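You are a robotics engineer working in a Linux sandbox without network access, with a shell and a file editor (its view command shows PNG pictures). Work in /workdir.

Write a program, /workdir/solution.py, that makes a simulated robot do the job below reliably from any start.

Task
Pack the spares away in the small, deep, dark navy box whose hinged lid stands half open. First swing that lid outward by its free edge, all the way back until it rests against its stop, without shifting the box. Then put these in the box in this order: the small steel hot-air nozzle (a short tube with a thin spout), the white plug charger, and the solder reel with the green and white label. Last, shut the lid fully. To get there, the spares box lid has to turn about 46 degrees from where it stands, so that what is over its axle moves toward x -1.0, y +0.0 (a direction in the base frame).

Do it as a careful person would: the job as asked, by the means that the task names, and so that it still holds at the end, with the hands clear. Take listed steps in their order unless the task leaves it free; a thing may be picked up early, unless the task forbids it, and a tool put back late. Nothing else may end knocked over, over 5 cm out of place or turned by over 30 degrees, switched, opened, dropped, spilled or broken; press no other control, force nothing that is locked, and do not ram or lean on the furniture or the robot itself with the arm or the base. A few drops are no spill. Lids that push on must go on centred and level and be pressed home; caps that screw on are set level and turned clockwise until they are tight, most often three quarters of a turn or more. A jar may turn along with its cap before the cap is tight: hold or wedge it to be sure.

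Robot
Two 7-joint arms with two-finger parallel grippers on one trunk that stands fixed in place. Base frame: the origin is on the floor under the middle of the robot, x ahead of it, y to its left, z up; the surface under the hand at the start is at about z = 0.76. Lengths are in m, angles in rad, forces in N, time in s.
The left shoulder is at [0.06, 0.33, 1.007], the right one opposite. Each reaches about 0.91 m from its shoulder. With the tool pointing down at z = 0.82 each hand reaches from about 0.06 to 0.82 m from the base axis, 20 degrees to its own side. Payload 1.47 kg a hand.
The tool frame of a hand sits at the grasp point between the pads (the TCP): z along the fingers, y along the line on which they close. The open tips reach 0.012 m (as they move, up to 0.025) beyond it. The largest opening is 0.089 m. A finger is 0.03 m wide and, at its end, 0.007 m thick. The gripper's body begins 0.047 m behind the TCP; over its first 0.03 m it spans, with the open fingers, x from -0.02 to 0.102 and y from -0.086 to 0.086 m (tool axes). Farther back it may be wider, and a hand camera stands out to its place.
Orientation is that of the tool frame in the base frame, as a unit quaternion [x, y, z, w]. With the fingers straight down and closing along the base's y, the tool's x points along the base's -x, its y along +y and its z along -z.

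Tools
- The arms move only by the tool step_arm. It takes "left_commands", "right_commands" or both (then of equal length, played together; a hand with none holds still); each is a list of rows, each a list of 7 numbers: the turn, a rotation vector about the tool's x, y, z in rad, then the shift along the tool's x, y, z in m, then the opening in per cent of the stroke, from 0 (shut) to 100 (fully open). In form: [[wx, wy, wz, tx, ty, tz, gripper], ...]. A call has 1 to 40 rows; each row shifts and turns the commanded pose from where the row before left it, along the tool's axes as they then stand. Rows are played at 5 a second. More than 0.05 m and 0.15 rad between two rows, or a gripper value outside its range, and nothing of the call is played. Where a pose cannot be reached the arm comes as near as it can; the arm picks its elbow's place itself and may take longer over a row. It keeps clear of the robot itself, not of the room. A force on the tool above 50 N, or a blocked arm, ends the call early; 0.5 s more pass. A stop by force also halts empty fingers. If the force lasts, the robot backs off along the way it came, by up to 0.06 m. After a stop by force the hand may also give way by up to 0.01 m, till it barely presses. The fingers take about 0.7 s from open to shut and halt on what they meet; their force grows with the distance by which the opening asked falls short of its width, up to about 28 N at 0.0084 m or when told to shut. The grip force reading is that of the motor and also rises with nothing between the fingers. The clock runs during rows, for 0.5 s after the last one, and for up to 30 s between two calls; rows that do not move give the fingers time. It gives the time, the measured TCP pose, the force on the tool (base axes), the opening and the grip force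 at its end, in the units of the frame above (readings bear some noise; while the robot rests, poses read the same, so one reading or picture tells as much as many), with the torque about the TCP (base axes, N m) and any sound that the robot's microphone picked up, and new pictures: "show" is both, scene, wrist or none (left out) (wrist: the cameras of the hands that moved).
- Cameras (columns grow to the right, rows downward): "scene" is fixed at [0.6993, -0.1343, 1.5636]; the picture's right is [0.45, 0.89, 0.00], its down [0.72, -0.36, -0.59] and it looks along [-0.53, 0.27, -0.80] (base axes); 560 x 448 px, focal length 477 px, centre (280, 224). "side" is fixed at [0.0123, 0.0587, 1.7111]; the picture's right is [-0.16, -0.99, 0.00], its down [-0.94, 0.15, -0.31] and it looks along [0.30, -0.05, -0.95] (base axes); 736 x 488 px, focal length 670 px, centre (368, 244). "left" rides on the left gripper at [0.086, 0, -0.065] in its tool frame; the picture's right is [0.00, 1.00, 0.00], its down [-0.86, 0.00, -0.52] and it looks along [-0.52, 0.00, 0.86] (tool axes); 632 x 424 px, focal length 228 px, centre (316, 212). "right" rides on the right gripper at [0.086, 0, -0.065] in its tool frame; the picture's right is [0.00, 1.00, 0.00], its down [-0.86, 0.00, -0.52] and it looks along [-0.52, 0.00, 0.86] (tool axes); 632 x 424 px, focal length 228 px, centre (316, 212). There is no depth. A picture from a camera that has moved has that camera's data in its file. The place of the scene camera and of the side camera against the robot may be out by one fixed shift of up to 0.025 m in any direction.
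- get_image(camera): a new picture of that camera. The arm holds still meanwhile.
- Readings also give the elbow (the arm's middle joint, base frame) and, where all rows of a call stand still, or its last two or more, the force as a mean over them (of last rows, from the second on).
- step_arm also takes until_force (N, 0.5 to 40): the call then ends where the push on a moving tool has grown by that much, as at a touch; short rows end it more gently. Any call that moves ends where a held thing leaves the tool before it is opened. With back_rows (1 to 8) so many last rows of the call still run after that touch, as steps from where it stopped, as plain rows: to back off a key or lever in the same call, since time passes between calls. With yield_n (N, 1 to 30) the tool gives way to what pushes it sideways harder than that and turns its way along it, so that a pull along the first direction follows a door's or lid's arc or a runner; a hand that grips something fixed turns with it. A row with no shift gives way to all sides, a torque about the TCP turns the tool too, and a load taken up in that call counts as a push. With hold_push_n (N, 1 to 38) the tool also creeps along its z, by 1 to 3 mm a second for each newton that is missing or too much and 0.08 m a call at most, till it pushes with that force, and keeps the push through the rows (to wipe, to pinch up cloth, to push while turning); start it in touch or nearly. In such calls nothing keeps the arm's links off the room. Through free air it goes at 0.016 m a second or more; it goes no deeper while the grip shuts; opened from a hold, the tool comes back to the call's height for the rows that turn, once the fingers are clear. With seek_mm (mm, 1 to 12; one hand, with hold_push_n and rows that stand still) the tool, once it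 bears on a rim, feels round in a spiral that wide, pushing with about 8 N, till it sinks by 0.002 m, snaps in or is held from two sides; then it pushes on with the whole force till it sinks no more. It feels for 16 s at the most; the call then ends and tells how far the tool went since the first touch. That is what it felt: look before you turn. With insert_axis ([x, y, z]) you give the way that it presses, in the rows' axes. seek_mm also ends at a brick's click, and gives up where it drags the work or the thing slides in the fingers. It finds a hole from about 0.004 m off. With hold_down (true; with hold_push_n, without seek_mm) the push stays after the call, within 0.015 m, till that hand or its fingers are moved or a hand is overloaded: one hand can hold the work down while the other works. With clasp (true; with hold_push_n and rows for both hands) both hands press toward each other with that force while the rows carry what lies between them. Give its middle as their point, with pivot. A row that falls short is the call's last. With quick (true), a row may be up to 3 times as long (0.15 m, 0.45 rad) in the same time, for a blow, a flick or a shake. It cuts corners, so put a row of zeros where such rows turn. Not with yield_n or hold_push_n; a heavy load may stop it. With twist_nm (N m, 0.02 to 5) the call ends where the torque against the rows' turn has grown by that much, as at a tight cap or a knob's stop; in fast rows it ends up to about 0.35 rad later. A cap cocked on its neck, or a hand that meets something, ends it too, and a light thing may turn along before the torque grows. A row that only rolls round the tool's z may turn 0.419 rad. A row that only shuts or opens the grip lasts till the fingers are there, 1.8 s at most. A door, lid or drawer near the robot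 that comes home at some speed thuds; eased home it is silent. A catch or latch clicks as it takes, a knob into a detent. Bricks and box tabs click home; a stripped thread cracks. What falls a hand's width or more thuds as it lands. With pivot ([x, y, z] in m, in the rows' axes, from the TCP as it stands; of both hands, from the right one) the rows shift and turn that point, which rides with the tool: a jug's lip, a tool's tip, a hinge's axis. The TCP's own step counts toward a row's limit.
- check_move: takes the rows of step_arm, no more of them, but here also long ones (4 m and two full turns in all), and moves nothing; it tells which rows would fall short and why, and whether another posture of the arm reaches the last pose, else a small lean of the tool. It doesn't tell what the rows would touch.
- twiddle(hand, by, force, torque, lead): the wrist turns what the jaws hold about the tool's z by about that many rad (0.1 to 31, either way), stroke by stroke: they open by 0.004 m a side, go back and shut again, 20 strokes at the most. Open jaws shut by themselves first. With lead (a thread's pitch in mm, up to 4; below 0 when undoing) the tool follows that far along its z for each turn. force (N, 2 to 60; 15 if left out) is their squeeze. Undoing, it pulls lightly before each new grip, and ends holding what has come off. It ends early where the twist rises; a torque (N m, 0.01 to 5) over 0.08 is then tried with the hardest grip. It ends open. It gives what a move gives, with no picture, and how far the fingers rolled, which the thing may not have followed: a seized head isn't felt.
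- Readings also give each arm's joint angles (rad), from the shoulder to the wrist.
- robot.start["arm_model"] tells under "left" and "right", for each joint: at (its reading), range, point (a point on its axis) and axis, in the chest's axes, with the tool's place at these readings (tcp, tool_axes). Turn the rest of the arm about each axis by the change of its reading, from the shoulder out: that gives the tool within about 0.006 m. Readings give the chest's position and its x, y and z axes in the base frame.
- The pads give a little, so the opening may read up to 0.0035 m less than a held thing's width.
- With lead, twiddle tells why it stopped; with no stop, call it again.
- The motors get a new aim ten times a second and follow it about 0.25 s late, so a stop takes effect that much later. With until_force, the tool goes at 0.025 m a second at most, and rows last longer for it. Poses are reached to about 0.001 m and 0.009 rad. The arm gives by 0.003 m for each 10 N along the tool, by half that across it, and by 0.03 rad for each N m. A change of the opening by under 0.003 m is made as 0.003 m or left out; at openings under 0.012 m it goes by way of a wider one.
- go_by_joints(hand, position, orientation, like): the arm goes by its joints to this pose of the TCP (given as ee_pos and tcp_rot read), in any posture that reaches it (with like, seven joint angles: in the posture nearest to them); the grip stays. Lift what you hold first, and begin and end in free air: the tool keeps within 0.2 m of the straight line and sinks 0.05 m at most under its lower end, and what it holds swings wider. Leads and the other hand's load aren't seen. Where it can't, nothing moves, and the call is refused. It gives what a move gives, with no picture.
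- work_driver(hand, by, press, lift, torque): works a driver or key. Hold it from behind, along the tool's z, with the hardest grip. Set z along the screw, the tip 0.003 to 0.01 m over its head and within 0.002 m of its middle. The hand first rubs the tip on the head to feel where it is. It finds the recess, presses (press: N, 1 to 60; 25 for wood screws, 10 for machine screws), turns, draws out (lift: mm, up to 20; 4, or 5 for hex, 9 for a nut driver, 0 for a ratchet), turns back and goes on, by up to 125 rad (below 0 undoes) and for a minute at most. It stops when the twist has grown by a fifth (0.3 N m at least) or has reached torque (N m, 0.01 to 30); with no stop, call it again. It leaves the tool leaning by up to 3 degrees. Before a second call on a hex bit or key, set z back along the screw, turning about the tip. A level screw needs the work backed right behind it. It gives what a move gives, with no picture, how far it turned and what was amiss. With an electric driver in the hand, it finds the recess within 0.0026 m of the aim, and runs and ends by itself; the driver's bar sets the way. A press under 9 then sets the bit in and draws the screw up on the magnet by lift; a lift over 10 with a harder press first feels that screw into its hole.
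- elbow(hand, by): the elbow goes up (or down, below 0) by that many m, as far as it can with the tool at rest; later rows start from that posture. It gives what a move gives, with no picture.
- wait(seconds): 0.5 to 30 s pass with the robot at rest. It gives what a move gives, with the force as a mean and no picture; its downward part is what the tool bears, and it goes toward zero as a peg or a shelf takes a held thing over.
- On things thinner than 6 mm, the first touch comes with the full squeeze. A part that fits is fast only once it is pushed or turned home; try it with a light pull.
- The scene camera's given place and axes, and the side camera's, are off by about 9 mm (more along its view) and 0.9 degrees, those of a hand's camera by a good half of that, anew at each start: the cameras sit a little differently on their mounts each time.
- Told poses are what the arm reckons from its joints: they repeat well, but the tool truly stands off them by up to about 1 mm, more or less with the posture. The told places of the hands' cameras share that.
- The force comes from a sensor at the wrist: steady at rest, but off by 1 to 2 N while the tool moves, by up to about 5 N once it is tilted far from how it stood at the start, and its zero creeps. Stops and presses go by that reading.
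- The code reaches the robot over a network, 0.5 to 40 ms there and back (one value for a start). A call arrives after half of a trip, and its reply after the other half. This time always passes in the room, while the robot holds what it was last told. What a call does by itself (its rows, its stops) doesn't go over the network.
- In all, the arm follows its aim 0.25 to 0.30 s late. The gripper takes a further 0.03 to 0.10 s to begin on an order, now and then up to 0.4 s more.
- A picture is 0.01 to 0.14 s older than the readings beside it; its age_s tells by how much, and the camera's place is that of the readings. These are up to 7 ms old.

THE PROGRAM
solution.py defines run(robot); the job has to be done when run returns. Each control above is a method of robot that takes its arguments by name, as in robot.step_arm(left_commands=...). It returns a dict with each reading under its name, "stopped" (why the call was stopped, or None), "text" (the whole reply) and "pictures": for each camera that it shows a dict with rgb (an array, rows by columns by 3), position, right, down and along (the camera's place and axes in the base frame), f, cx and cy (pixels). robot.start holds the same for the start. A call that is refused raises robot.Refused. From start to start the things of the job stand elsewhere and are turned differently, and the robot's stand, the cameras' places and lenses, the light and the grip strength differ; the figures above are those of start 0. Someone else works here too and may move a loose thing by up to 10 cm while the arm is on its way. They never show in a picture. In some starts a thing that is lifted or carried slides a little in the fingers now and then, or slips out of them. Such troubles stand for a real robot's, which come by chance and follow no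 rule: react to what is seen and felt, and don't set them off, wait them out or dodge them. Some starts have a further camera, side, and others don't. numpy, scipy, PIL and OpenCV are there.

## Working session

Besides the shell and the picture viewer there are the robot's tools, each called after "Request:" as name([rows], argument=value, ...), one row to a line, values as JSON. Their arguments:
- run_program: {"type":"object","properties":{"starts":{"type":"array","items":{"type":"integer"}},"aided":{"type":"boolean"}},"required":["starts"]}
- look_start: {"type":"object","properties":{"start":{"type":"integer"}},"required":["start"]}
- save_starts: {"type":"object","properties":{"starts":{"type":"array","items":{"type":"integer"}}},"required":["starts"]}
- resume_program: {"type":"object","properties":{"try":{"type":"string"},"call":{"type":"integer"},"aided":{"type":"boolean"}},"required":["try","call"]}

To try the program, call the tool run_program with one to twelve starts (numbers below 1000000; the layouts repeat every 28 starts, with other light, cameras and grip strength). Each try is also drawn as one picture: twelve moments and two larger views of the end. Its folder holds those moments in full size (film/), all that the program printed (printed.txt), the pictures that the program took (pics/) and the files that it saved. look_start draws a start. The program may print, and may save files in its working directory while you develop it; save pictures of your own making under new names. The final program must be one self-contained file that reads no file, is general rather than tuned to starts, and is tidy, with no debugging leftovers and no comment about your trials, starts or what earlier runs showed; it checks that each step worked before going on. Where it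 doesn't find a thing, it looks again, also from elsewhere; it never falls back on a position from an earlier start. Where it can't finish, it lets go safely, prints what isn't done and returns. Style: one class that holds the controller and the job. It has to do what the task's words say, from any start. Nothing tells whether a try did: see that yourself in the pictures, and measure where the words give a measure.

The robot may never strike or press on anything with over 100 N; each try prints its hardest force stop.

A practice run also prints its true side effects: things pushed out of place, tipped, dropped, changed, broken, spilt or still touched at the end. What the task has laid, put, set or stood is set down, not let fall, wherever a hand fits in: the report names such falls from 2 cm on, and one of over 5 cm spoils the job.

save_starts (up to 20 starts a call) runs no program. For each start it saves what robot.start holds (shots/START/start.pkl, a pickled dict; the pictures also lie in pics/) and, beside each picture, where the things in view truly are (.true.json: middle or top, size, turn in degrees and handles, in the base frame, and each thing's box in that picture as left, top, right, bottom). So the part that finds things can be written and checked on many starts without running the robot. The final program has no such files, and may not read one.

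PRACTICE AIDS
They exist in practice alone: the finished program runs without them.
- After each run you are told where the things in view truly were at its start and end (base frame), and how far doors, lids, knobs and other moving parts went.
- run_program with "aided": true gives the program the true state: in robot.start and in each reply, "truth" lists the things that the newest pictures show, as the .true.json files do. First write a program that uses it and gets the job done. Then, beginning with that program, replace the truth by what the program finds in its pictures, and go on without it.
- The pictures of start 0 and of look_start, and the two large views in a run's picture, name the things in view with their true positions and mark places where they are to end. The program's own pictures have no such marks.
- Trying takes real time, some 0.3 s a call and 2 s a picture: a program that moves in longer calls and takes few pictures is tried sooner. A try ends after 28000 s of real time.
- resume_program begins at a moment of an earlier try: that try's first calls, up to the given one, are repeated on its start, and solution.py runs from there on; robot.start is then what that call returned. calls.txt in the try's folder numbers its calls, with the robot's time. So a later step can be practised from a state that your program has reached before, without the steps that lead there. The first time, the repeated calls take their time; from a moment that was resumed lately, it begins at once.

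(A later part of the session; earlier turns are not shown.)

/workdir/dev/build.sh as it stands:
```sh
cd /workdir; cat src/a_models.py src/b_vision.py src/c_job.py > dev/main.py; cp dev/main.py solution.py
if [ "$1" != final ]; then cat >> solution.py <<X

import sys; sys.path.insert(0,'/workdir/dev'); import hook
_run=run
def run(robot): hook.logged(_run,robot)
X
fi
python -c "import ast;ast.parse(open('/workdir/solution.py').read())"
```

Request:
run_program(starts=[1,2,7,22], aided=true)

```text
start 1: the program ran to its end; ended at 881 s after 504 calls; force stops 0; side effects: nozzle spare was dropped, not set down; charger was dropped, not set down; spare hot-air nozzle was let fall 11 cm into its place; plug charger was let fall 19 cm into its place; picture: runs/046_start1/film.png
truly, at the start (base frame, m): spares box lid middle [0.371, 0.04, 0.877], turned to 53.8 degrees (shut 0.0, open 100.0); spare hot-air nozzle middle [0.431, 0.119, 0.777], turned 12.0 degrees; navy spares box middle [0.376, 0.018, 0.797], turned 12.0 degrees; plug charger middle [0.358, 0.126, 0.772], turned -141.0 degrees; solder reel middle [0.342, -0.085, 0.772], turned -112.0 degrees; soldering station plug middle [0.64, -0.242, 0.91], turned 0.0 degrees; orange keypad flex middle [0.636, 0.158, 0.753], turned 162.0 degrees; opened phone housing middle [0.64, 0.18, 0.753], turned 170.0 degrees; soldering station cord middle [0.621, -0.279, 0.795]
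truly, at the end (base frame, m): spares box lid middle [0.359, 0.08, 0.884], turned to 100.0 degrees (shut 0.0, open 100.0); spare hot-air nozzle middle [0.361, 0.021, 0.781], turned -2.0 degrees; navy spares box middle [0.373, 0.02, 0.797], turned 13.0 degrees; plug charger middle [0.563, -0.053, 0.772], turned -162.0 degrees; solder reel middle [0.342, -0.085, 0.772], turned -112.0 degrees
truly, parts that move: spares box lid turns from 0 (shut) to 100 (open) degrees: 53.8 at the start, 53.8 to 100 on the way, 100 at the end; tool case lid turns from 0 (shut) to 105 (open) degrees: -0 at the start, -0 to -0 on the way, -0 at the end; iron power switch turns from -12 (shut) to 12 (open) degrees: -12 at the start, -12 to -12 on the way, -12 at the end; syringe plunger slides from 0 (shut) to 45 (open) mm: 0 at the start, 0 to 0 on the way, 0 at the end
Setback (pack the nozzle): the nozzle seemed to have moved
Setback (pack the nozzle): the nozzle slipped out of the fingers
Setback (pack the charger): the charger slipped out of the fingers
Setback (pack the charger): the left hand did not get there (stopped in row 17 (left hand): the force on the tool changed by as much as was asked; the commanded
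Setback (pack the charger): the left hand did not get there (stopped in row 16 (left hand): the force on the tool changed by as much as was asked; the commanded
Setback (pack the charger): the right hand did not get there (stopped in row 17 (right hand): the force on the tool changed by as much as was asked; the command
Setback (pack the charger): the right hand did not get there (stopped in row 18 (right hand): the force on the tool changed by as much as was asked; the command
Setback (pack the charger): the left hand did not get there (stopped in row 19 (left hand): the force on the tool changed by as much as was asked; the commanded
Setback (pack the charger): the right hand did not get there (stopped in row 16 (right hand): the force on the tool changed by as much as was asked; the command
Setback (pack the charger): the left hand did not get there (stopped in row 18 (left hand): the force on the tool changed by as much as was asked; the commanded
NOT DONE: pack the charger, pack the reel, shut the lid

start 2: the program ran to its end; ended at 542 s after 319 calls; force stops 0; side effects: none; picture: runs/046_start2/film.png
truly, at the start (base frame, m): spares box lid middle [0.437, -0.004, 0.877], turned to 53.8 degrees (shut 0.0, open 100.0); spare hot-air nozzle middle [0.423, 0.221, 0.777], turned 100.0 degrees; navy spares box middle [0.425, -0.023, 0.797], turned -32.0 degrees; plug charger middle [0.419, 0.132, 0.772], turned 116.0 degrees; solder reel middle [0.253, -0.06, 0.772], turned 41.0 degrees; soldering station plug middle [0.59, -0.242, 0.91], turned 0.0 degrees; opened phone housing middle [0.59, 0.18, 0.753], turned 170.0 degrees; orange keypad flex middle [0.586, 0.159, 0.753], turned 162.0 degrees; soldering station cord middle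 [0.571, -0.279, 0.795]
truly, at the end (base frame, m): spares box lid middle [0.427, -0.024, 0.838], turned to -0.0 degrees (shut 0.0, open 100.0); spare hot-air nozzle middle [0.449, -0.053, 0.781], turned -87.0 degrees; navy spares box middle [0.427, -0.023, 0.797], turned -32.0 degrees; plug charger middle [0.424, -0.011, 0.776], turned 98.0 degrees; solder reel middle [0.426, -0.022, 0.8], turned -5.0 degrees; soldering station middle [0.566, -0.405, 0.802], turned 90.0 degrees; soldering station plug middle [0.59, -0.242, 0.91], turned 0.0 degrees; soldering station cord middle [0.571, -0.279, 0.795]
truly, parts that move: spares box lid turns from 0 (shut) to 100 (open) degrees: 53.8 at the start, -0 to 100 on the way, -0 at the end; tool case lid turns from 0 (shut) to 105 (open) degrees: -0 at the start, -0 to -0 on the way, -0 at the end; iron power switch turns from -12 (shut) to 12 (open) degrees: -12 at the start, -12 to -12 on the way, -12 at the end; side cutters arm turns from 0 (shut) to 26 (open) degrees: -0 at the start, -0 to -0 on the way, -0 at the end; iron temperature knob turns from 0 (shut) to 270 (open) degrees: 0 at the start, 0 to 0 on the way, 0 at the end
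Setback (pack the nozzle): the nozzle slipped out of the fingers
Setback (pack the nozzle): the nozzle is not in the box yet
Setback (pack the nozzle): the box seemed to have moved
Setback (pack the charger): the charger slipped out of the fingers
Setback (pack the reel): the reel slipped out of the fingers

start 7: the program ran to its end; ended at 1121 s after 583 calls; force stops 0; side effects: none; picture: runs/046_start7/film.png
truly, at the start (base frame, m): spares box lid middle [0.387, 0.048, 0.877], turned to 53.8 degrees (shut 0.0, open 100.0); spare hot-air nozzle middle [0.402, 0.222, 0.777], turned 21.0 degrees; navy spares box middle [0.37, 0.033, 0.797], turned -48.0 degrees; plug charger middle [0.501, -0.049, 0.772], turned 69.0 degrees; solder reel middle [0.263, -0.121, 0.772], turned -60.0 degrees; soldering station plug middle [0.59, -0.242, 0.91], turned 0.0 degrees; opened phone housing middle [0.59, 0.18, 0.753], turned 170.0 degrees; orange keypad flex middle [0.586, 0.158, 0.753], turned 162.0 degrees; soldering station cord middle [0.571, -0.279, 0.795]
truly, at the end (base frame, m): spares box lid middle [0.371, 0.033, 0.838], turned to -0.0 degrees (shut 0.0, open 100.0); spare hot-air nozzle middle [0.386, -0.003, 0.781], turned -136.0 degrees; navy spares box middle [0.372, 0.033, 0.797], turned -48.0 degrees; plug charger middle [0.372, 0.046, 0.776], turned 82.0 degrees; solder reel middle [0.371, 0.035, 0.8], turned -64.0 degrees; soldering station middle [0.566, -0.405, 0.802], turned 90.0 degrees; soldering station plug middle [0.59, -0.242, 0.91], turned 0.0 degrees; brass wool tip cleaner middle [0.55, -0.505, 0.778], turned 90.0 degrees; soldering station cord middle [0.571, -0.279, 0.795]
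truly, parts that move: spares box lid turns from 0 (shut) to 100 (open) degrees: 53.8 at the start, -0 to 100 on the way, -0 at the end; tool case lid turns from 0 (shut) to 105 (open) degrees: -0 at the start, -0 to -0 on the way, -0 at the end; iron power switch turns from -12 (shut) to 12 (open) degrees: -12 at the start, -12 to -12 on the way, -12 at the end; iron temperature knob turns from 0 (shut) to 270 (open) degrees: 0 at the start, 0 to 0 on the way, 0 at the end; side cutters arm turns from 0 (shut) to 26 (open) degrees: -0 at the start, -0 to -0 on the way, -0 at the end
Setback (pack the nozzle): the nozzle slipped out of the fingers
Setback (pack the nozzle): the nozzle is not to be seen
Setback (pack the nozzle): the nozzle is not in the box yet
Setback (pack the charger): the charger slipped out of the fingers
Setback (pack the reel): the reel slipped out of the fingers

start 22: the program ran to its end; ended at 500 s after 298 calls; force stops 0; side effects: none; picture: runs/046_start22/film.png
truly, at the start (base frame, m): spares box lid middle [0.518, 0.018, 0.877], turned to 53.8 degrees (shut 0.0, open 100.0); spare hot-air nozzle middle [0.436, 0.103, 0.777], turned -112.0 degrees; navy spares box middle [0.506, -0.001, 0.797], turned -32.0 degrees; plug charger middle [0.438, 0.158, 0.772], turned -164.0 degrees; solder reel middle [0.306, 0.08, 0.772], turned -34.0 degrees; soldering station plug middle [0.64, -0.192, 0.91], turned 0.0 degrees
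truly, at the end (base frame, m): spares box lid middle [0.508, -0.002, 0.838], turned to -0.0 degrees (shut 0.0, open 100.0); spare hot-air nozzle middle [0.53, -0.03, 0.781], turned -108.0 degrees; navy spares box middle [0.509, -0.001, 0.797], turned -32.0 degrees; plug charger middle [0.506, 0.012, 0.776], turned 98.0 degrees; solder reel middle [0.508, 0.0, 0.8], turned 55.0 degrees; brass wool tip cleaner middle [0.6, -0.455, 0.778], turned 90.0 degrees; soldering station middle [0.616, -0.355, 0.802], turned 90.0 degrees
truly, parts that move: spares box lid turns from 0 (shut) to 100 (open) degrees: 53.8 at the start, -0 to 100 on the way, -0 at the end; tool case lid turns from 0 (shut) to 105 (open) degrees: -0 at the start, -0 to -0 on the way, -0 at the end; iron power switch turns from -12 (shut) to 12 (open) degrees: -12 at the start, -12 to -12 on the way, -12 at the end; iron temperature knob turns from 0 (shut) to 270 (open) degrees: 0 at the start, 0 to 0 on the way, 0 at the end
Setback (pack the nozzle): the nozzle seemed to have moved
Setback (pack the nozzle): the nozzle slipped out of the fingers
Setback (pack the charger): the charger slipped out of the fingers
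Setback (pack the reel): the reel slipped out of the fingers
```

```bash
cd /workdir; sh dev/build.sh final; md5sum solution.py
```

```text
8cee90031a962e1ff86331dfacd8833f  solution.py
```

```bash
cd /workdir; md5sum solution.py; wc -l solution.py src/*.py; ls bak | tail -8; cat dev/build.sh
```

```text
8cee90031a962e1ff86331dfacd8833f  solution.py
  1474 solution.py
   269 src/a_models.py
   408 src/b_vision.py
   797 src/c_job.py
  2948 total
src_027
src_029
src_032
src_037
src_041
src_045
src_046
src_tidy
cd /workdir; cat src/a_models.py src/b_vision.py src/c_job.py > dev/main.py; cp dev/main.py solution.py
if [ "$1" != final ]; then cat >> solution.py <<X

import sys; sys.path.insert(0,'/workdir/dev'); import hook
_run=run
def run(robot): hook.logged(_run,robot)
X
fi
python -c "import ast;ast.parse(open('/workdir/solution.py').read())"
```

```bash
cd /workdir; cat src/c_job.py
```

```text
# ---------------------------------------------------------------- the arms
# A pose is (x, y, z, yaw, pitch, roll) of the TCP.

def upright(point, z, yaw):
    return np.array([point[0], point[1], z, yaw, 0.0, 0.0])


def slid_to(pose, z):
    """The pose moved along its fingers to the height z."""
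    fingers = tool_axes(*pose[3:])[:, 2]
    return np.r_[pose[:3] + fingers * (z - pose[2]) / fingers[2], pose[3:]]


def leaning(point, yaw, toward, lean):
    """The shut hand with its tips where they'd be if it stood upright there, pointing outward."""
    angles = yaw, lean * np.cos(toward - yaw), lean * np.sin(toward - yaw)
    return np.r_[point - tip_reach(0.0) * (UP + tool_axes(*angles)[:, 2]), angles]


def tips_height(rest, pitch, roll):
    """How high the tips of a leaning hand hold a spare, with their corners off the ground."""
    dip = 0.015 * abs(np.sin(pitch)) + (rest.width / 2 + 0.01) * abs(np.sin(roll))
    return max(rest.bite, dip + 0.0025)


def grip_pose(spare, turn, pitch, roll):
    """Where the hand, turned and leaning so, holds the spare."""
    rest, axes = spare.rest, tool_axes(spare.heading + turn, pitch, roll)
    tips = spare.position + tips_height(rest, pitch, roll) * UP
    return np.r_[tips - axes @ [rest.offset, 0, tip_reach(rest.width)],
                 spare.heading + turn, pitch, roll]


def held_solids(spare, turn, pitch):
    """The spare in the tool frame. Closing jaws roll it into line with themselves."""
    pose = grip_pose(spare, turn, pitch, 0.0)
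    return [(solid - pose[:3]) @ tool_axes(*pose[3:]) for solid in spare_solids(spare)]


def waypoints(start, goal, step, turn=0.13):
    change = goal - start
    count = max(np.linalg.norm(change[:3]) / step, np.linalg.norm(change[3:]) / turn)
    return np.linspace(start, goal, int(count) + 2)[1:]


def climb_over(planes, points, poses, margins):
    """The poses raised just ahead of what is in their way, and never lowered again."""
    heights = [poses[0][2]]
    for pose, margin in zip(poses, margins):
        ladder = np.arange(heights[-1], max(heights[-1], LOOK_Z) + 0.005, 0.01)
        free = clearance(planes, points, [slid_to(pose, z)[:3] for z in ladder],
                         tool_axes(*pose[3:])) > margin
        heights.append(min(ladder[free], default=ladder[-1]))
    ahead = np.r_[heights[2:], heights[-1]]
    ramp = 0.04 * np.arange(len(poses))
    return list(map(slid_to, poses, np.maximum.accumulate((ahead - ramp)[::-1])[::-1] + ramp))


def arm_model(start, hand):
    model = start["arm_model"][hand]
    chest, axes = np.array(start["chest position"]), np.array(start["chest axes"])
    limits = np.array(model["range"])
    limits[3, 0] = STRAIGHT_ELBOW
    return SimpleNamespace(
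        side=SIDE[hand], at=np.array(model["at"]), limits=limits,
        points=chest + model["point"] @ axes, axes=model["axis"] @ axes,
        tcp=chest + model["tcp"] @ axes, tool=(model["tool_axes"] @ axes).T)


def bearing(arm, point):
    return np.arctan2(*(point[:2] - arm.points[0, :2])[::-1])


def within_reach(arm, pose):
    """A pose above all things, drawn toward the shoulder if the arm would have to stretch."""
    outward, fingers = direction(bearing(arm, pose)), tool_axes(*pose[3:])[:, 2]
    across = outward - (outward @ fingers) * fingers
    across /= np.linalg.norm(across)
    wrist = pose[:3] - WRIST_BACK * fingers - 0.076 * across - arm.points[0]
    excess = wrist @ outward - np.sqrt(EASY_REACH ** 2 - wrist[2] ** 2)
    return np.r_[pose[:3] - max(excess, 0) * (pose[2] > CLEAR_Z) * outward, pose[3:]]


def shoulder_margin(arm, pose):
    """How well wrist and camera keep off the shoulders, on the scale of a joint's margin."""
    axes, own, other = tool_axes(*pose[3:]), arm.points[0], arm.points[0] * [1, -1, 1]
    wrist, camera = pose[:3] - WRIST_BACK * axes[:, 2], pose[:3] + axes @ CAMERA_EDGE
    return 10 * min(apart(wrist, other) - 0.19, apart(camera, other) - 0.14,
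                    apart(camera, own) - 0.12)


def joint_margin(arm, joints):
    if joints is None:
        return -np.pi
    return np.min([joints - arm.limits[:, 0], arm.limits[:, 1] - joints])


def solve_joints(arm, joints, pose):
    """The nearest joint angles for a pose, as the arm itself picks them; None if out of reach."""
    target = tool_axes(*pose[3:])
    for _ in range(12):
        turned, shift, points, axes = np.eye(3), np.zeros(3), [], []
        for point, axis, own in zip(arm.points, arm.axes,
                                    rotation(arm.axes * (joints - arm.at)[:, None])):
            points.append(turned @ point + shift)
            axes.append(turned @ axis)
            turned, shift = turned @ own, shift + turned @ (point - own @ point)
        tcp = turned @ arm.tcp + shift
        error = np.r_[pose[:3] - tcp,
                      Rotation.from_matrix(target @ (turned @ arm.tool).T).as_rotvec()]
        if np.abs(error).max() < 0.001:
            return joints
        jacobian = np.c_[np.cross(axes, tcp - np.array(points)), axes].T
        damped = jacobian @ jacobian.T + 1e-4 * np.eye(6)
        joints = joints + jacobian.T @ np.linalg.solve(damped, error)
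    return None


def elbow_up(arm, pose):
    """Joint angles for a pose with the elbow above the line from shoulder to wrist."""
    heading = bearing(arm, pose)
    guess = [-arm.side * heading, 0.1, 0, 1.6, 0, 1.44, arm.side * wrap(pose[3] - heading)]
    return solve_joints(arm, np.array(guess), pose)


def wrist_turn(arm, start, goal):
    return abs(wrap(goal[3] - bearing(arm, goal)) - wrap(start[3] - bearing(arm, start)))


def route(arm, joints, start, goal):
    """The way round to a goal that keeps the joints off their limits.

    Gives the joints' least margin, the goal with its yaw unwound, and the joints there.
    """
    short, ways = wrap(goal[3] - start[3]), []
    for turn in (short, short - np.copysign(2 * np.pi, short)):
        end, now, margin = np.r_[goal[:3], start[3] + turn, goal[4:]], joints, np.pi
        for pose in waypoints(start, end, 0.05, 0.3):
            now = solve_joints(arm, now, within_reach(arm, pose))
            margin = min(margin, joint_margin(arm, now), shoulder_margin(arm, pose))
            if margin < 0:
                break
        ways.append((margin, end, now))
        if margin > 0.03:
            break
    return max(ways, key=lambda way: max(way[0], 0))


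def ease(arm, poses, joints=None):
    """The joints' least margin through these poses, starting from these joints or elbow up."""
    joints = elbow_up(arm, within_reach(arm, poses[0])) if joints is None else joints
    start, least = poses[0], joint_margin(arm, joints)
    for goal in poses[1:]:
        if least > 0:
            margin, start, joints = route(arm, joints, start, goal)
            least = min(least, margin)
    return least


# ---------------------------------------------------------------- the job

class SparesPacker:
    """Opens the box, packs the spares and shuts it. A RuntimeError is a setback to try again."""

    def __init__(self, robot):
        self.robot = robot
        self.state = robot.start
        self.arms = {hand: arm_model(robot.start, hand) for hand in SIDE}
        self.opening = dict.fromkeys(SIDE, STROKE)
        self.hand = "left"             # the working hand
        self.parked = set()            # the hands that are out of the way
        self.dead_ends = []            # (hand, pose) that could not be reached
        self.surveys = 0
        self.mounts = None             # the hand cameras' mount errors
        self.box = None
        self.panel = np.zeros((0, 3))  # top points of the tall panel
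        self.spares = {}               # each spare as last seen
        self.settled = set()           # things that a second look has found unmoved
        self.homes = {}                # where each spare was first picked up
        self.packed = {}               # where each spare lies in the box
        self.held = None

    def run(self):
        steps = [("find the box", self.survey), ("open the lid", self.open_lid),
                 *((f"pack the {name}", lambda name=name: self.pack(name)) for name in RESTS),
                 ("shut the lid", self.shut_lid)]
        while steps and self.attempt(*steps[0], ATTEMPTS):
            print("Done:", steps.pop(0)[0])
            self.settled.clear()
        self.attempt("let go", self.put_back, 2)
        self.attempt("clear the hands", lambda: self.park(self.hand), 2)
        if steps:
            print("NOT DONE:", ", ".join(name for name, _ in steps))

    def attempt(self, name, step, tries):
        for _ in range(tries):
            try:
                step()
                return True
            except (RuntimeError, ValueError, self.robot.Refused) as setback:
                print(f"Setback ({name}): {setback}")
        return False

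    # ------------------------------------------------------------ moving

    def tool(self, hand):
        return (np.array(self.state[hand + "_ee_pos"]),
                Rotation.from_quat(self.state[hand + "_tcp_rot"]).as_matrix())

    def pose(self, hand=None):
        position, axes = self.tool(hand or self.hand)
        yaw, pitch, roll = Rotation.from_matrix(axes).as_euler("ZYX")
        return np.r_[position, yaw, -pitch, wrap(roll - np.pi)]

    def joints(self, hand):
        return np.array(self.state[hand + "_joint angles"])

    def gap(self):
        return self.state[self.hand + "_finger_gap"]

    def tips_z(self):
        position, axes = self.tool(self.hand)
        return position[2] + (hand_solids(self.gap())[0] @ axes[2]).min()

    def play(self, poses, **options):
        """Take the working hand through these poses; gives the reason if it was stopped."""
        position, axes = self.tool(self.hand)
        rows = []
        for pose in poses:
            turned = tool_axes(*pose[3:])
            row = np.r_[Rotation.from_matrix(axes.T @ turned).as_rotvec(),
                        axes.T @ (pose[:3] - position), 100 * self.opening[self.hand] / STROKE]
            rows.append(row.tolist())
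            position, axes = pose[:3], turned
        self.parked.discard(self.hand)
        for first in range(0, len(rows), 40):
            self.state = self.robot.step_arm(**{self.hand + "_commands": rows[first:first + 40]},
                                             **options)
            if self.state["stopped"]:
                break
        self.check_grip()
        return self.state["stopped"]

    def path_to(self, goal, step):
        arm, start = self.arms[self.hand], self.pose()
        end = route(arm, self.joints(self.hand), start, goal)[1]
        return [within_reach(arm, pose) for pose in waypoints(start, end, step)]

    def check_arrival(self, goal):
        miss = np.linalg.norm((self.pose() - within_reach(self.arms[self.hand], goal))[:3])
        if self.state["stopped"] or miss > 0.008:
            self.dead_ends.append((self.hand, goal))
            raise RuntimeError(f"the {self.hand} hand did not get there "
                               f"({self.state['stopped'] or 'out of reach'})")

    def move(self, goal, step=0.04, **options):
        self.play(self.path_to(goal, step), **options)
        self.check_arrival(goal)

    def fly(self, goal):
        """Go up and through free air to a pose, arriving with the elbow up."""
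        self.rise()
        arm = self.arms[self.hand]
        pose = within_reach(arm, goal)
        posture = elbow_up(arm, pose)
        if posture is None:
            posture = self.joints(self.hand)
        self.parked.discard(self.hand)
        try:
            self.state = self.robot.go_by_joints(
                hand=self.hand, position=pose[:3].tolist(), like=posture.tolist(),
                orientation=Rotation.from_matrix(tool_axes(*pose[3:])).as_quat().tolist())
        except self.robot.Refused:
            self.play(self.path_to(goal, 0.04))
        self.check_grip()
        self.check_arrival(goal)

    def at_height(self, z):
        return np.r_[self.pose()[:2], z, self.pose()[3:]]

    def rise(self, z=LOOK_Z):
        """Draw the hand back along its fingers or, where the arm can't, straight up."""
        if self.pose()[2] < z - 0.005:
            self.play(self.path_to(slid_to(self.pose(), z), 0.025))
        if self.pose()[2] < z - 0.005:
            self.move(self.at_height(z), 0.025)

    def feel_down(self, z, force):
        """Go straight down toward z; tells whether something stopped the hand first."""
        return bool(self.play(self.path_to(self.at_height(z), 0.003), until_force=force))

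    def set_jaws(self, opening):
        self.opening[self.hand] = opening
        self.state = self.robot.step_arm(
            **{self.hand + "_commands": [[0, 0, 0, 0, 0, 0, 100 * opening / STROKE]]})

    def check_grip(self):
        """Notice a spare that has left the fingers, and where that was."""
        held = self.held
        if held and held.hand == self.hand and (
                self.gap() < 0.6 * held.spare.rest.width
                or "left the tool" in str(self.state["stopped"])):
            self.held = None
            held.spare.position[:2] = self.pose()[:2]
            held.spare.exact = False
            raise RuntimeError(f"the {held.spare.name} slipped out of the fingers")

    def park(self, hand):
        self.hand = hand
        if hand not in self.parked:
            self.fly(upright((0.34, 0.48 * SIDE[hand]), 1.12, 0.0))
            self.parked.add(hand)

    def use(self, hand):
        """Make this the working hand, with the other one out of its way."""
        self.park("left" if hand == "right" else "right")
        self.hand = hand

    # ------------------------------------------------------------ planning

    def hands_for(self, point):
        if self.held:
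            return [self.held.hand]
        return sorted(SIDE, key=lambda hand: -SIDE[hand] * point[1] - 0.1 * (hand == self.hand))

    def is_dead_end(self, hand, poses):
        return any(hand == other and apart(pose, end) < 0.015
                   and np.abs(wrap(pose - end)[3:]).max() < 0.1
                   for other, end in self.dead_ends for pose in poses)

    def choose(self, plans, purpose, joints=None):
        """The first of these plans (hand, poses, ...) that the arm can follow with ease."""
        tried = []
        for plan in itertools.islice(plans, 150):
            margin = ease(self.arms[plan[0]], plan[1], joints)
            tried.append((min(margin, 0.06) if self.is_dead_end(*plan[:2]) else margin, plan))
            if tried[-1][0] > 0.2:
                break
        margin, plan = max(tried, key=lambda pair: pair[0], default=(0, None))
        if margin < 0.05:
            raise RuntimeError(f"no hand has room to {purpose}")
        return plan

    def obstacles(self, spare):
        others = [other for name, other in self.spares.items() if name != spare.name]
        return np.concatenate([box_points(self.box), self.panel, *map(spare_points, others)])
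< truncated lines 348-481 >
...approach[1], goal))
                poses = [*grip.approach, slid_to(goal, CLEAR_Z), goal]
                plans.append((merit, (hand, poses, grip, goals_of)))
        plans.sort(key=lambda pair: -pair[0])
        return self.choose((plan for _, plan in plans), f"take the {spare.name}")

    def plan_move(self, spare):
        """Straight into the box or else, if it has fallen or no hand can, first to a clearing."""
        if not spare.rest.fallen:
            with contextlib.suppress(RuntimeError):
                return self.plan_pick(spare, self.slots)
        return self.plan_pick(spare, self.clearings)

    # ------------------------------------------------------------ looking

    def look(self):
        self.state = self.robot.wait(seconds=0.5)
        picture = self.robot.get_image(camera=self.hand)["pictures"][self.hand]
        position, axes = self.tool(self.hand)
        solids = finger_solids(self.gap())
        if self.held and self.held.hand == self.hand:
            solids += self.held.solids
        mount = self.mounts[self.hand] if self.mounts else np.zeros(6)
        return make_view(picture, self.hand, mount, [position + solid @ axes.T for solid in solids])

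    def survey(self):
        """Look over the whole bench with both hands, each time from somewhat other places."""
        shift = np.array([0.03, 0.02, 0, 0.4, 0, 0]) * (0, 1, -1)[self.surveys % 3]
        self.surveys += 1
        views = []
        for hand in SIDE:
            self.use(hand)
            for pose in SURVEY_POSES + shift:
                self.fly(pose * [1, SIDE[hand], 1, SIDE[hand], 1, 1])
                views.append(self.look())
        self.mounts = self.mounts or calibrate(views)
        if not self.mounts:
            raise RuntimeError("the cameras do not agree on the bench")
        if not self.locate_box(views):
            raise RuntimeError("the box is not to be seen")
        self.panel = panel_points(views, self.box)
        self.locate_spares(views)

    def observe(self, point):
        """Look down on a place from three sides and note what stands there now."""
        hand, poses = self.choose(
            ((hand, [upright(point, LOOK_Z, bearing(self.arms[hand], point) + turn + aside)
                     for turn in (-2.0, 0.0, 2.0)])
             for aside in (0, 0.5, -0.5) for hand in self.hands_for(point)), "look")
        self.use(hand)
        views = []
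        for pose in poses:
            self.fly(pose)
            views.append(self.look())
        if point is self.box or box_has_moved(views, self.box, 0.004):
            if not self.locate_box(views):
                self.survey()
        self.locate_spares(views, point)
        return views

    def locate_box(self, views):
        """Fit the box where it last stood, or else wherever the views show it."""
        fits = [fit_box(views, [*self.box[:3], angle]) for angle in LID_GUESSES
                if self.box is not None]
        if not fits or best_box(fits)[1] < 0.75:
            fits.append(search_box(views))
        box, share, count = best_box(fits)
        if share > 0.6 and count > 100:
            self.box = box
        return self.box is box

    def locate_spares(self, views, point=None):
        """Note the spares on the bench, the big ones first, as they may pass for the nozzle.

        A survey is exact enough to grip by, unless the spare may have fallen: that takes views
        from right above it.
        """
        masks = spare_masks(views, self.box, False)
        area, least_score = (BENCH_AREA, 0.3) if point is None else (square(point, 0.18), SURE)
        for name in ("charger", "reel", "nozzle"):
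            if name in self.packed or (self.held and self.held.spare.name == name):
                continue
            spare = (search_dropped(views, masks, name, area) if name in self.homes
                     else search_spare(views, masks, name, area, RESTS[name][0]))
            known = self.spares.get(name)
            if spare.score < least_score:
                continue
            if name == "charger":
                spare.heading = turn_to_prongs(views, masks, spare)
            spare.exact = spare.score > SURE and (name not in self.homes if point is None
                                                  else apart(spare.position, point) < 0.05)
            if spare.exact or not known or apart(spare.position, known.position) > 0.005:
                self.spares[name] = spare
            masks = [mask | cover(view, spare_solids(spare), 3) for view, mask in zip(views, masks)]

    def check_box(self, view, tolerance):
        """Make sure that the box stands as last seen; a doubt found groundless is not repeated."""
        if "box" not in self.settled and box_has_moved([view], self.box, tolerance):
            before = self.box
            self.observe(self.box)
            if apart(self.box, before) < 0.002:
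                self.settled.add("box")
            raise RuntimeError("the box seemed to have moved")

    def check_spare(self, view, spare):
        """The same for a spare that the hand is about to take."""
        name, place = spare.name, spare.position
        masks = spare_masks([view], self.box, False)
        seen = max(fit_spare([view], masks, spare),
                   search_spare([view], masks, name, square(place, 0.03), spare.rest),
                   key=lambda fit: fit.score)
        if name not in self.settled and (seen.score < 0.3 or apart(seen.position, place) > 0.007):
            if self.home_in(name) and apart(self.spares[name].position, place) < 0.003:
                self.settled.add(name)
            raise RuntimeError(f"the {name} seemed to have moved")

    def over_box(self, point):
        foot, body, _, _ = box_frames(self.box)
        return bool((np.abs((point - foot) @ body)[:2] < INNER_HALF).all())

    def home_in(self, name):
        """Look at a spare's supposed place, and at any better lead; tells whether it is found."""
        tried = None
        for _ in range(3):
            spare = self.spares.get(name)
            if spare is not tried and not spare.exact and not self.over_box(spare.position):
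                self.observe(spare.position)
            tried = spare
        return name in self.spares and self.spares[name].exact

    def find(self, name):
        """Look for a spare where it last was, in the box and all over the bench.

        Gives the spare if it is on the bench, and None if it is in the box.
        """
        last = self.spares.get(name)
        if self.home_in(name):
            return self.spares[name]
        if name in self.homes:
            inside = search_in_box(self.observe(self.box), self.box, name)
            if inside is not None:
                self.spares[name], self.packed[name] = last, inside
                return None
        self.survey()
        if self.home_in(name):
            return self.spares[name]
        if name not in self.homes or not self.over_box(last.position):
            raise RuntimeError(f"the {name} is not to be seen")
        print(f"The {name} does not show in the box, but left the hand over it and is nowhere else")
        self.spares[name], self.packed[name] = last, last.position
        return None

    # ------------------------------------------------------------ the lid

    def lid_point(self, angle, radius, thickness=0.0):
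        _, _, hinge, lid = box_frames([*self.box[:3], angle])
        return hinge + lid @ [radius, 0, thickness]

    def stroke(self, points):
        """Bring a shut hand down to the first of these TCP points and sweep it along the rest.

        The hand leans only where it could not reach otherwise.
        """
        planes, plans = swept_planes(hand_solids(0.0)), []
        for lean, yaw, hand in itertools.product((0, 0.15, 0.3), (self.box[2], self.box[2] + np.pi),
                                                 self.hands_for(self.box)):
            toward = bearing(self.arms[hand], self.box)
            path = np.array([leaning(point, yaw, toward, lean) for point in points])
            if clearance(planes, self.panel, path[:, :3], tool_axes(*path[0, 3:])).min() > 0:
                plans.append((hand, [slid_to(path[0], LOOK_Z), *path]))
        hand, poses = self.choose(plans, "reach the lid")
        self.use(hand)
        self.fly(poses[0])
        self.set_jaws(0.0)
        self.check_box(self.look(), 0.004)
        self.move(poses[1], 0.015)
        if len(poses) > 2 and self.play(poses[2:]):
            raise RuntimeError("the hand was stopped at the lid")

    def open_lid(self):
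        """Push the tab on the lid's free edge back along its arc until the lid is at its stop."""
        for _ in range(3):
            if self.box[3] > LID_STOP - np.radians(3):
                return
            if self.box[3] < np.radians(40):
                raise RuntimeError("the lid has fallen shut")
            front = direction(self.box[2])
            angles = np.linspace(self.box[3], LID_STOP + np.radians(0.3), 20)
            arc = [self.lid_point(angle, TAB_RADIUS) + 0.015 * front + 0.013 * UP
                   for angle in angles]
            self.stroke([arc[0] + 0.012 * front, arc[0] + 0.005 * front, *arc, arc[-1], arc[-1],
                         arc[-1] + 0.015 * front])
            self.observe(self.box)
        raise RuntimeError("the lid is not at its stop")

    def shut_lid(self):
        """Swing the lid down from behind, then press its free edge home past the catch."""
        def tip_on_lid(angle):
            return (self.lid_point(angle, 0.093, LID_THICKNESS) - 0.015 * direction(self.box[2])
                    + tip_reach(0.0) * UP)

        if self.box[3] > np.radians(10):
            arc = [tip_on_lid(angle) for angle in np.linspace(self.box[3], np.radians(12), 30)]
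            self.stroke([arc[0] - 0.014 * direction(self.box[2]) + 0.004 * UP, *arc])
            self.observe(self.box)
            if self.box[3] > np.radians(10):
                raise RuntimeError("the lid is still up")
        self.stroke([tip_on_lid(0) + 0.02 * UP])
        self.press_home()

    def press_home(self):
        """Press ever harder until the catch clicks, then feel whether the lid stays down."""
        shut = RIM_Z + LID_THICKNESS + self.pose()[2] - self.tips_z()
        for force in (20, 30, 40):
            self.feel_down(shut - 0.025, force)
            clicked = "click" in self.state["text"]
            self.move(self.at_height(shut + 0.01), 0.005)
            if clicked:
                break
        stays_down = self.feel_down(shut - 0.004, 3) and self.pose()[2] < shut + 0.0025
        self.rise()
        if not stays_down:
            raise RuntimeError("the lid does not go home")

    # ------------------------------------------------------------ the spares

    def pack(self, name):
        if not self.held:
            if name in self.homes:
                self.observe(self.box)  # a mishap with this spare may have jolted the lid
            spare = self.find(name)
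            if not spare:
                return
            if self.box[3] < LID_STOP - np.radians(5):
                self.open_lid()
            self.pick(spare)
        self.put_away()
        if self.find(name):
            raise RuntimeError(f"the {name} is not in the box yet")

    def pick(self, spare):
        """Grip a spare. Under one that may have been dropped, first feel how low the ground is."""
        spare.exact, dropped = False, spare.name in self.homes
        hand, (above, pose, *_), grip, goals_of = self.plan_move(spare)
        self.use(hand)
        self.fly(above)
        self.opening[hand] = grip.opening
        for z in (CLEAR_Z, pose[2] + 0.04):
            self.move(slid_to(pose, z), 0.03)
            view = self.look()
            self.check_box(view, 0.008)
            if not spare.rest.fallen:
                self.check_spare(view, spare)
        self.move(pose, 0.005, until_force=6)
        if dropped:
            on_bench = self.feel_down(pose[2] - (self.tips_z() - BENCH_Z) - 0.007, 3)
            pose = np.r_[pose[:2], pose[2] if on_bench else pose[2] + TABLE_Z - BENCH_Z, pose[3:]]
            self.move(pose, 0.003)
        self.set_jaws(0.0)
        if abs(self.gap() - spare.rest.width) > 0.004:
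            self.set_jaws(grip.opening)
            raise RuntimeError(f"the fingers did not close on the {spare.name}")
        self.homes.setdefault(spare.name, spare.position.copy())
        self.held = SimpleNamespace(hand=hand, spare=spare, turn=grip.angles[0], origin=pose,
                                    solids=held_solids(spare, *grip.angles[:2]), goals_of=goals_of)

    def carry(self, goal):
        """Take the held spare to over a goal by the lowest way that the arm can follow."""
        arm, joints = self.arms[self.hand], self.joints(self.hand)
        way = next(way for bow, way in self.low_ways(goal)
                   if bow == 0 or ease(arm, way, joints) > 0.05)
        self.rise(way[0][2])
        self.play([within_reach(arm, pose) for leg in zip(way, way[1:])
                   for pose in waypoints(*leg, 0.025)])
        self.check_arrival(way[-1])

    def set_down(self, goal):
        """Lower the held spare until it is borne, and let go of it there."""
        self.move(slid_to(goal, goal[2] + SLIDE + 0.004), 0.005, until_force=6)
        for force in (2.5, 5):
            path = self.path_to(slid_to(goal, goal[2] - 0.004), 0.003)
            borne = self.play(path, until_force=force)
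            if not borne or self.pose()[2] < goal[2] + 0.003:
                break
        spare, self.held = self.held.spare, None
        self.set_jaws(max(self.gap() + RELEASE, 0.012))
        self.move(slid_to(goal, goal[2] + 0.07), 0.01)
        self.rise()

    def put_away(self):
        """Set the held spare down at the best of its goals."""
        held, spare = self.held, self.held.spare
        self.hand = held.hand
        plans = ((held.hand, [self.pose(), self.at_height(CLEAR_Z), slid_to(goal, CLEAR_Z), goal])
                 for _, goal in held.goals_of(spare, held.solids))
        goal = self.choose(plans, f"put the {spare.name} away", self.joints(held.hand))[1][-1]
        self.carry(goal)
        if self.over_box(goal[:3]):
            self.check_box(self.look(), 0.004)
        try:
            self.set_down(goal)
        except RuntimeError:
            self.put_back()  # a bump shifts the spare in the fingers, so it has to be gripped anew
            raise
        middle = goal[:3] + tool_axes(*goal[3:]) @ held.solids[0].mean(0)
        spare.position, spare.heading = np.r_[middle[:2], FLOOR_Z], goal[3] - held.turn

    def put_back(self):
        """Set whatever is still held down where it was taken from."""
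        if self.held:
            self.hand = self.held.hand
            self.carry(self.held.origin)
            self.set_down(self.held.origin)


def run(robot):
    SparesPacker(robot).run()
```

```bash
cd /workdir; sed -n 345,485p src/c_job.py
```

```text
    def obstacles(self, spare):
        others = [other for name, other in self.spares.items() if name != spare.name]
        return np.concatenate([box_points(self.box), self.panel, *map(spare_points, others)])

    def amid_things(self, *more):
        """The corners of the area in which things have stood on the bench."""
        places = np.array([*box_mouth(self.box), *self.homes.values(), *more,
                           *(spare.position for spare in self.spares.values())])
        return places[:, :2].min(0), places[:, :2].max(0)

    def grips(self, spare):
        """Ways to grip a spare, with a merit for room and for leaning no more than needed.

        As a last resort a finger may brush what is low, for there the hand goes by feel, or take
        a fallen spare above its axis, which may only squeeze it out.
        """
        rest, grips = spare.rest, []
        points, wanted = self.obstacles(spare), rest.fallen * LEAN_DOWN
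        tall = points[:, 2] > BENCH_Z + 0.04
        leans = np.radians([0, -10, 10, -20, 20, -30, 30])
        for play in (0.024, 0.010):
            planes = swept_planes(hand_solids(rest.width + play))
            for turn, pitch, roll in itertools.product(
                    np.arange(0, 2 * np.pi, rest.period or np.pi / 12), leans,
                    np.radians([0, -8, 8, -16, 16]) if rest.period else [0.0]):
                pose = grip_pose(spare, turn, pitch, roll)
                axes = tool_axes(*pose[3:])
                high, low = (clearance(planes, points[part], pose[:3], axes)[0]
                             for part in (tall, ~tall))
                camera = pose[:3] + axes @ CAMERA_EDGE
                if high > 0.001 and low > -0.004 and camera[2] > BENCH_Z + 0.015:
                    merit = (np.interp(min(high, low), [-0.004, 0.001, 0.008, 0.02],
                                       [-0.02, 0.001, 0.009, 0.01])
                             + 0.15 * play - 0.012 * abs(pitch - wanted) - 0.016 * abs(roll)
                             - 8 * rest.fallen * max(
                                 tips_height(rest, pitch, roll) - rest.width / 2, 0))
                    grips.append(SimpleNamespace(
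                        merit=merit, angles=(turn, pitch, roll), opening=rest.width + play,
                        approach=[slid_to(pose, LOOK_Z), pose, slid_to(pose, CLEAR_Z)]))
        return sorted(grips, key=lambda grip: -grip.merit)

    def slots(self, spare, solids):
        """Poses at which a spare held so would stand in the box as (room, pose), the best first.

        The nozzle goes to a front corner, the charger to the middle and the reel on the charger.
        """
        foot, body, _, _ = box_frames(self.box)
        support, wishes, pull, enough = FLOOR_Z, [foot], 0.02, 0.008
        if spare.name == "nozzle":
            wishes, pull, enough = box_mouth(self.box)[[2, 5]], 0.2, 0.006
        elif spare.name == "reel":
            support += self.spares["charger"].rest.solids[0][:, 2].max() + 0.0005
            wishes, pull = [self.packed["charger"]], 0.8
        z = support + np.concatenate(solids)[:, 2].max()
        planes = swept_planes(hand_solids(spare.rest.width + RELEASE) + solids)
        points = self.obstacles(spare)
        points = points[(points[:, 2] > support + 0.002) & (apart(points.T, foot) < 0.14)]
        options = []
        for yaw in self.box[2] + np.radians(np.arange(-110, 111, 10)):
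            best, axes = np.zeros(2), tool_axes(yaw)
            for half, cell in ((0.03, 0.006), (0.0045, 0.0015)):
                local = grid(square(best, half), cell, z - BENCH_Z).reshape(-1, 3)
                spots = foot + local @ body.T
                room = clearance(planes, points, spots, axes)
                middles = spots + axes @ solids[0].mean(0)
                astray = np.linalg.norm((middles[:, None] - wishes)[..., :2], axis=2).min(1)
                merit = np.minimum(room, enough) - pull * astray
                k = merit.argmax()
                best = local[k]
            if room[k] > -0.001:
                options.append((merit[k], room[k], upright(spots[k], z, yaw)))
        return [option[1:] for option in sorted(options, key=lambda option: -option[0])]

    def clearings(self, spare, solids):
        """The same for poses at which it would come to stand on the bench, even if it had fallen.

        They keep away from the bench's edges and leave room to grip it again if it topples.
        """
        low, high = self.amid_things()
        spots = grid((low[0], high[0] + 0.01, low[1], high[1] + 0.01), 0.025, BENCH_Z)
        spots = np.array([spot for spot in spots.reshape(-1, 3) if not self.over_box(spot)])
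        parts = hand_solids(spare.rest.width + RELEASE) + solids
        planes, points, options = swept_planes(parts), self.obstacles(spare), []
        open_hand = swept_planes(hand_solids(spare.rest.width + 0.024))
        pitch = spare.rest.fallen * LEAN_UP
        for yaw in np.arange(12) * np.pi / 6:
            axes = tool_axes(yaw, pitch)
            lowest = (np.concatenate(parts) @ axes[2]).min()
            positions = spots - np.r_[axes[:2] @ solids[0].mean(0), lowest]
            room = clearance(planes, points, positions, axes)
            again = tool_axes(yaw, spare.rest.fallen * LEAN_DOWN)
            regrips = spots - tip_reach(spare.rest.width) * again[:, 2]
            both = np.minimum(room, clearance(open_hand, points, regrips, again))
            merit = np.minimum(both, 0.02) - 0.1 * apart(spots.T, (low + high) / 2)
            k = np.where(room > 0.004, merit, -np.inf).argmax()
            if room[k] > 0.004:
                options.append((merit[k], both[k], np.r_[positions[k], yaw, pitch, 0]))
        return [option[1:] for option in sorted(options, key=lambda option: -option[0])]

    def low_ways(self, goal):
        """Ways to carry the held spare to over a goal as (bow, poses), the lowest first.

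        They bow round what is tall but stay amid the things, and climb only where they have to.
        """
        slid = [solid + [0, 0, SLIDE] for solid in self.held.solids]
        planes = swept_planes(hand_solids(self.gap()) + slid)
        points = self.obstacles(self.held.spare)
        start = slid_to(self.pose(), max(RIM_Z + 0.02, self.pose()[2]))
        end = route(self.arms[self.hand], self.joints(self.hand), start, slid_to(goal, start[2]))[1]
        straight = np.array([start, *waypoints(start, end, 0.018, 0.12)])
        swing = np.sin(np.pi * np.linspace(0, 1, len(straight)) ** 1.3)
        aside = np.outer(swing, np.cross(UP, end[:3] - start[:3])[:2])
        low, high = self.amid_things(start[:3], end[:3])
        ways = []
        for bow in np.arange(-4, 5) * 0.15:
            poses = straight.copy()
            poses[:, :2] = np.clip(poses[:, :2] + bow * aside, low - 0.02, high + 0.02)
            ways.append((bow, climb_over(planes, points, poses, 0.008 * (1 + swing))))
        return sorted(ways, key=lambda pair: pair[1][-1][2] + 0.03 * abs(pair[0]))

    def plan_pick(self, spare, goals_of):
        """A hand and a grip with room both where the spare lies and at one of its goals."""
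        rest, goals, plans = spare.rest, {}, []
        hands = self.hands_for((spare.position[:2] + self.box[:2]) / 2)
        grips = (grip for grip in self.grips(spare)
                 if any(ease(arm, grip.approach) > 0.05 for arm in self.arms.values()))
        for grip in itertools.islice(grips, 8 if rest.period else 24):
            turn, pitch, _ = grip.angles
            hold = (turn if rest.period else 0.0, pitch)
            if hold not in goals:
                count = 3 if goals_of == self.slots else 12
                goals[hold] = goals_of(spare, held_solids(spare, *hold))[:count]
            for (rank, hand), (order, (room, goal)) in itertools.product(enumerate(hands),
                                                                         enumerate(goals[hold])):
                merit = (grip.merit + 1.5 * min(room, 0.004) - 0.0005 * rank
                         - 0.0015 * order / len(goals[hold])
                         - 0.0003 * wrist_turn(self.arms[hand], grip.approach[1], goal))
                poses = [*grip.approach, slid_to(goal, CLEAR_Z), goal]
                plans.append((merit, (hand, poses, grip, goals_of)))
        plans.sort(key=lambda pair: -pair[0])
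        return self.choose((plan for _, plan in plans), f"take the {spare.name}")
```

```bash
cd /workdir; grep -n "def search_in_box" -A32 src/b_vision.py; grep -n "packed" src/*.py
```

```text
389:def search_in_box(views, box, name):
390-    """Where this spare shows in the box, if it does. Of the nozzle only the spout's rim glints."""
391-    colour, z, least_area = {"nozzle": ("glint", 0.034, 4e-6), "charger": ("pale", 0.024, 6e-4),
392-                             "reel": ("green", 0.044, 1e-4)}[name]
393-    plane = grid(square(box, 0.07), 0.001, FLOOR_Z + z)
394-    values = gather(views, spare_masks(views, box, True), colour, plane)
395-    shows = (values > 0.4).sum(0) >= 2
396-    return plane[shows].mean(0) if shows.sum() * 1e-6 > least_area else None
397-
398-
399-def panel_points(views, box):
400-    """Top points of the tall blue panel: the room that looks purple from all sides."""
401-    masks = spare_masks(views, box, False)
402-    room = np.array([grid(BENCH_AREA, 0.006, z) for z in np.arange(0.84, 0.97, 0.02)])
403-    purple = gather(views, masks, "purple", room)
404-    solid = (mean_seen(purple) > 0.7) & (np.isfinite(purple).sum(0) >= 3)
405-    standing = ndimage.binary_dilation(solid.sum(0) >= 3)
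406-    top = np.where(solid, room[..., 2], 0).max(0)
407-    return np.c_[room[0][standing][:, :2], ndimage.maximum_filter(top, 7)[standing] + 0.01]
408-
src/c_job.py:181:        self.packed = {}               # where each spare lies in the box
src/c_job.py:397:            wishes, pull = [self.packed["charger"]], 0.8
src/c_job.py:561:            if name in self.packed or (self.held and self.held.spare.name == name):
src/c_job.py:622:                self.spares[name], self.packed[name] = last, inside
src/c_job.py:630:        self.spares[name], self.packed[name] = last, last.position
```

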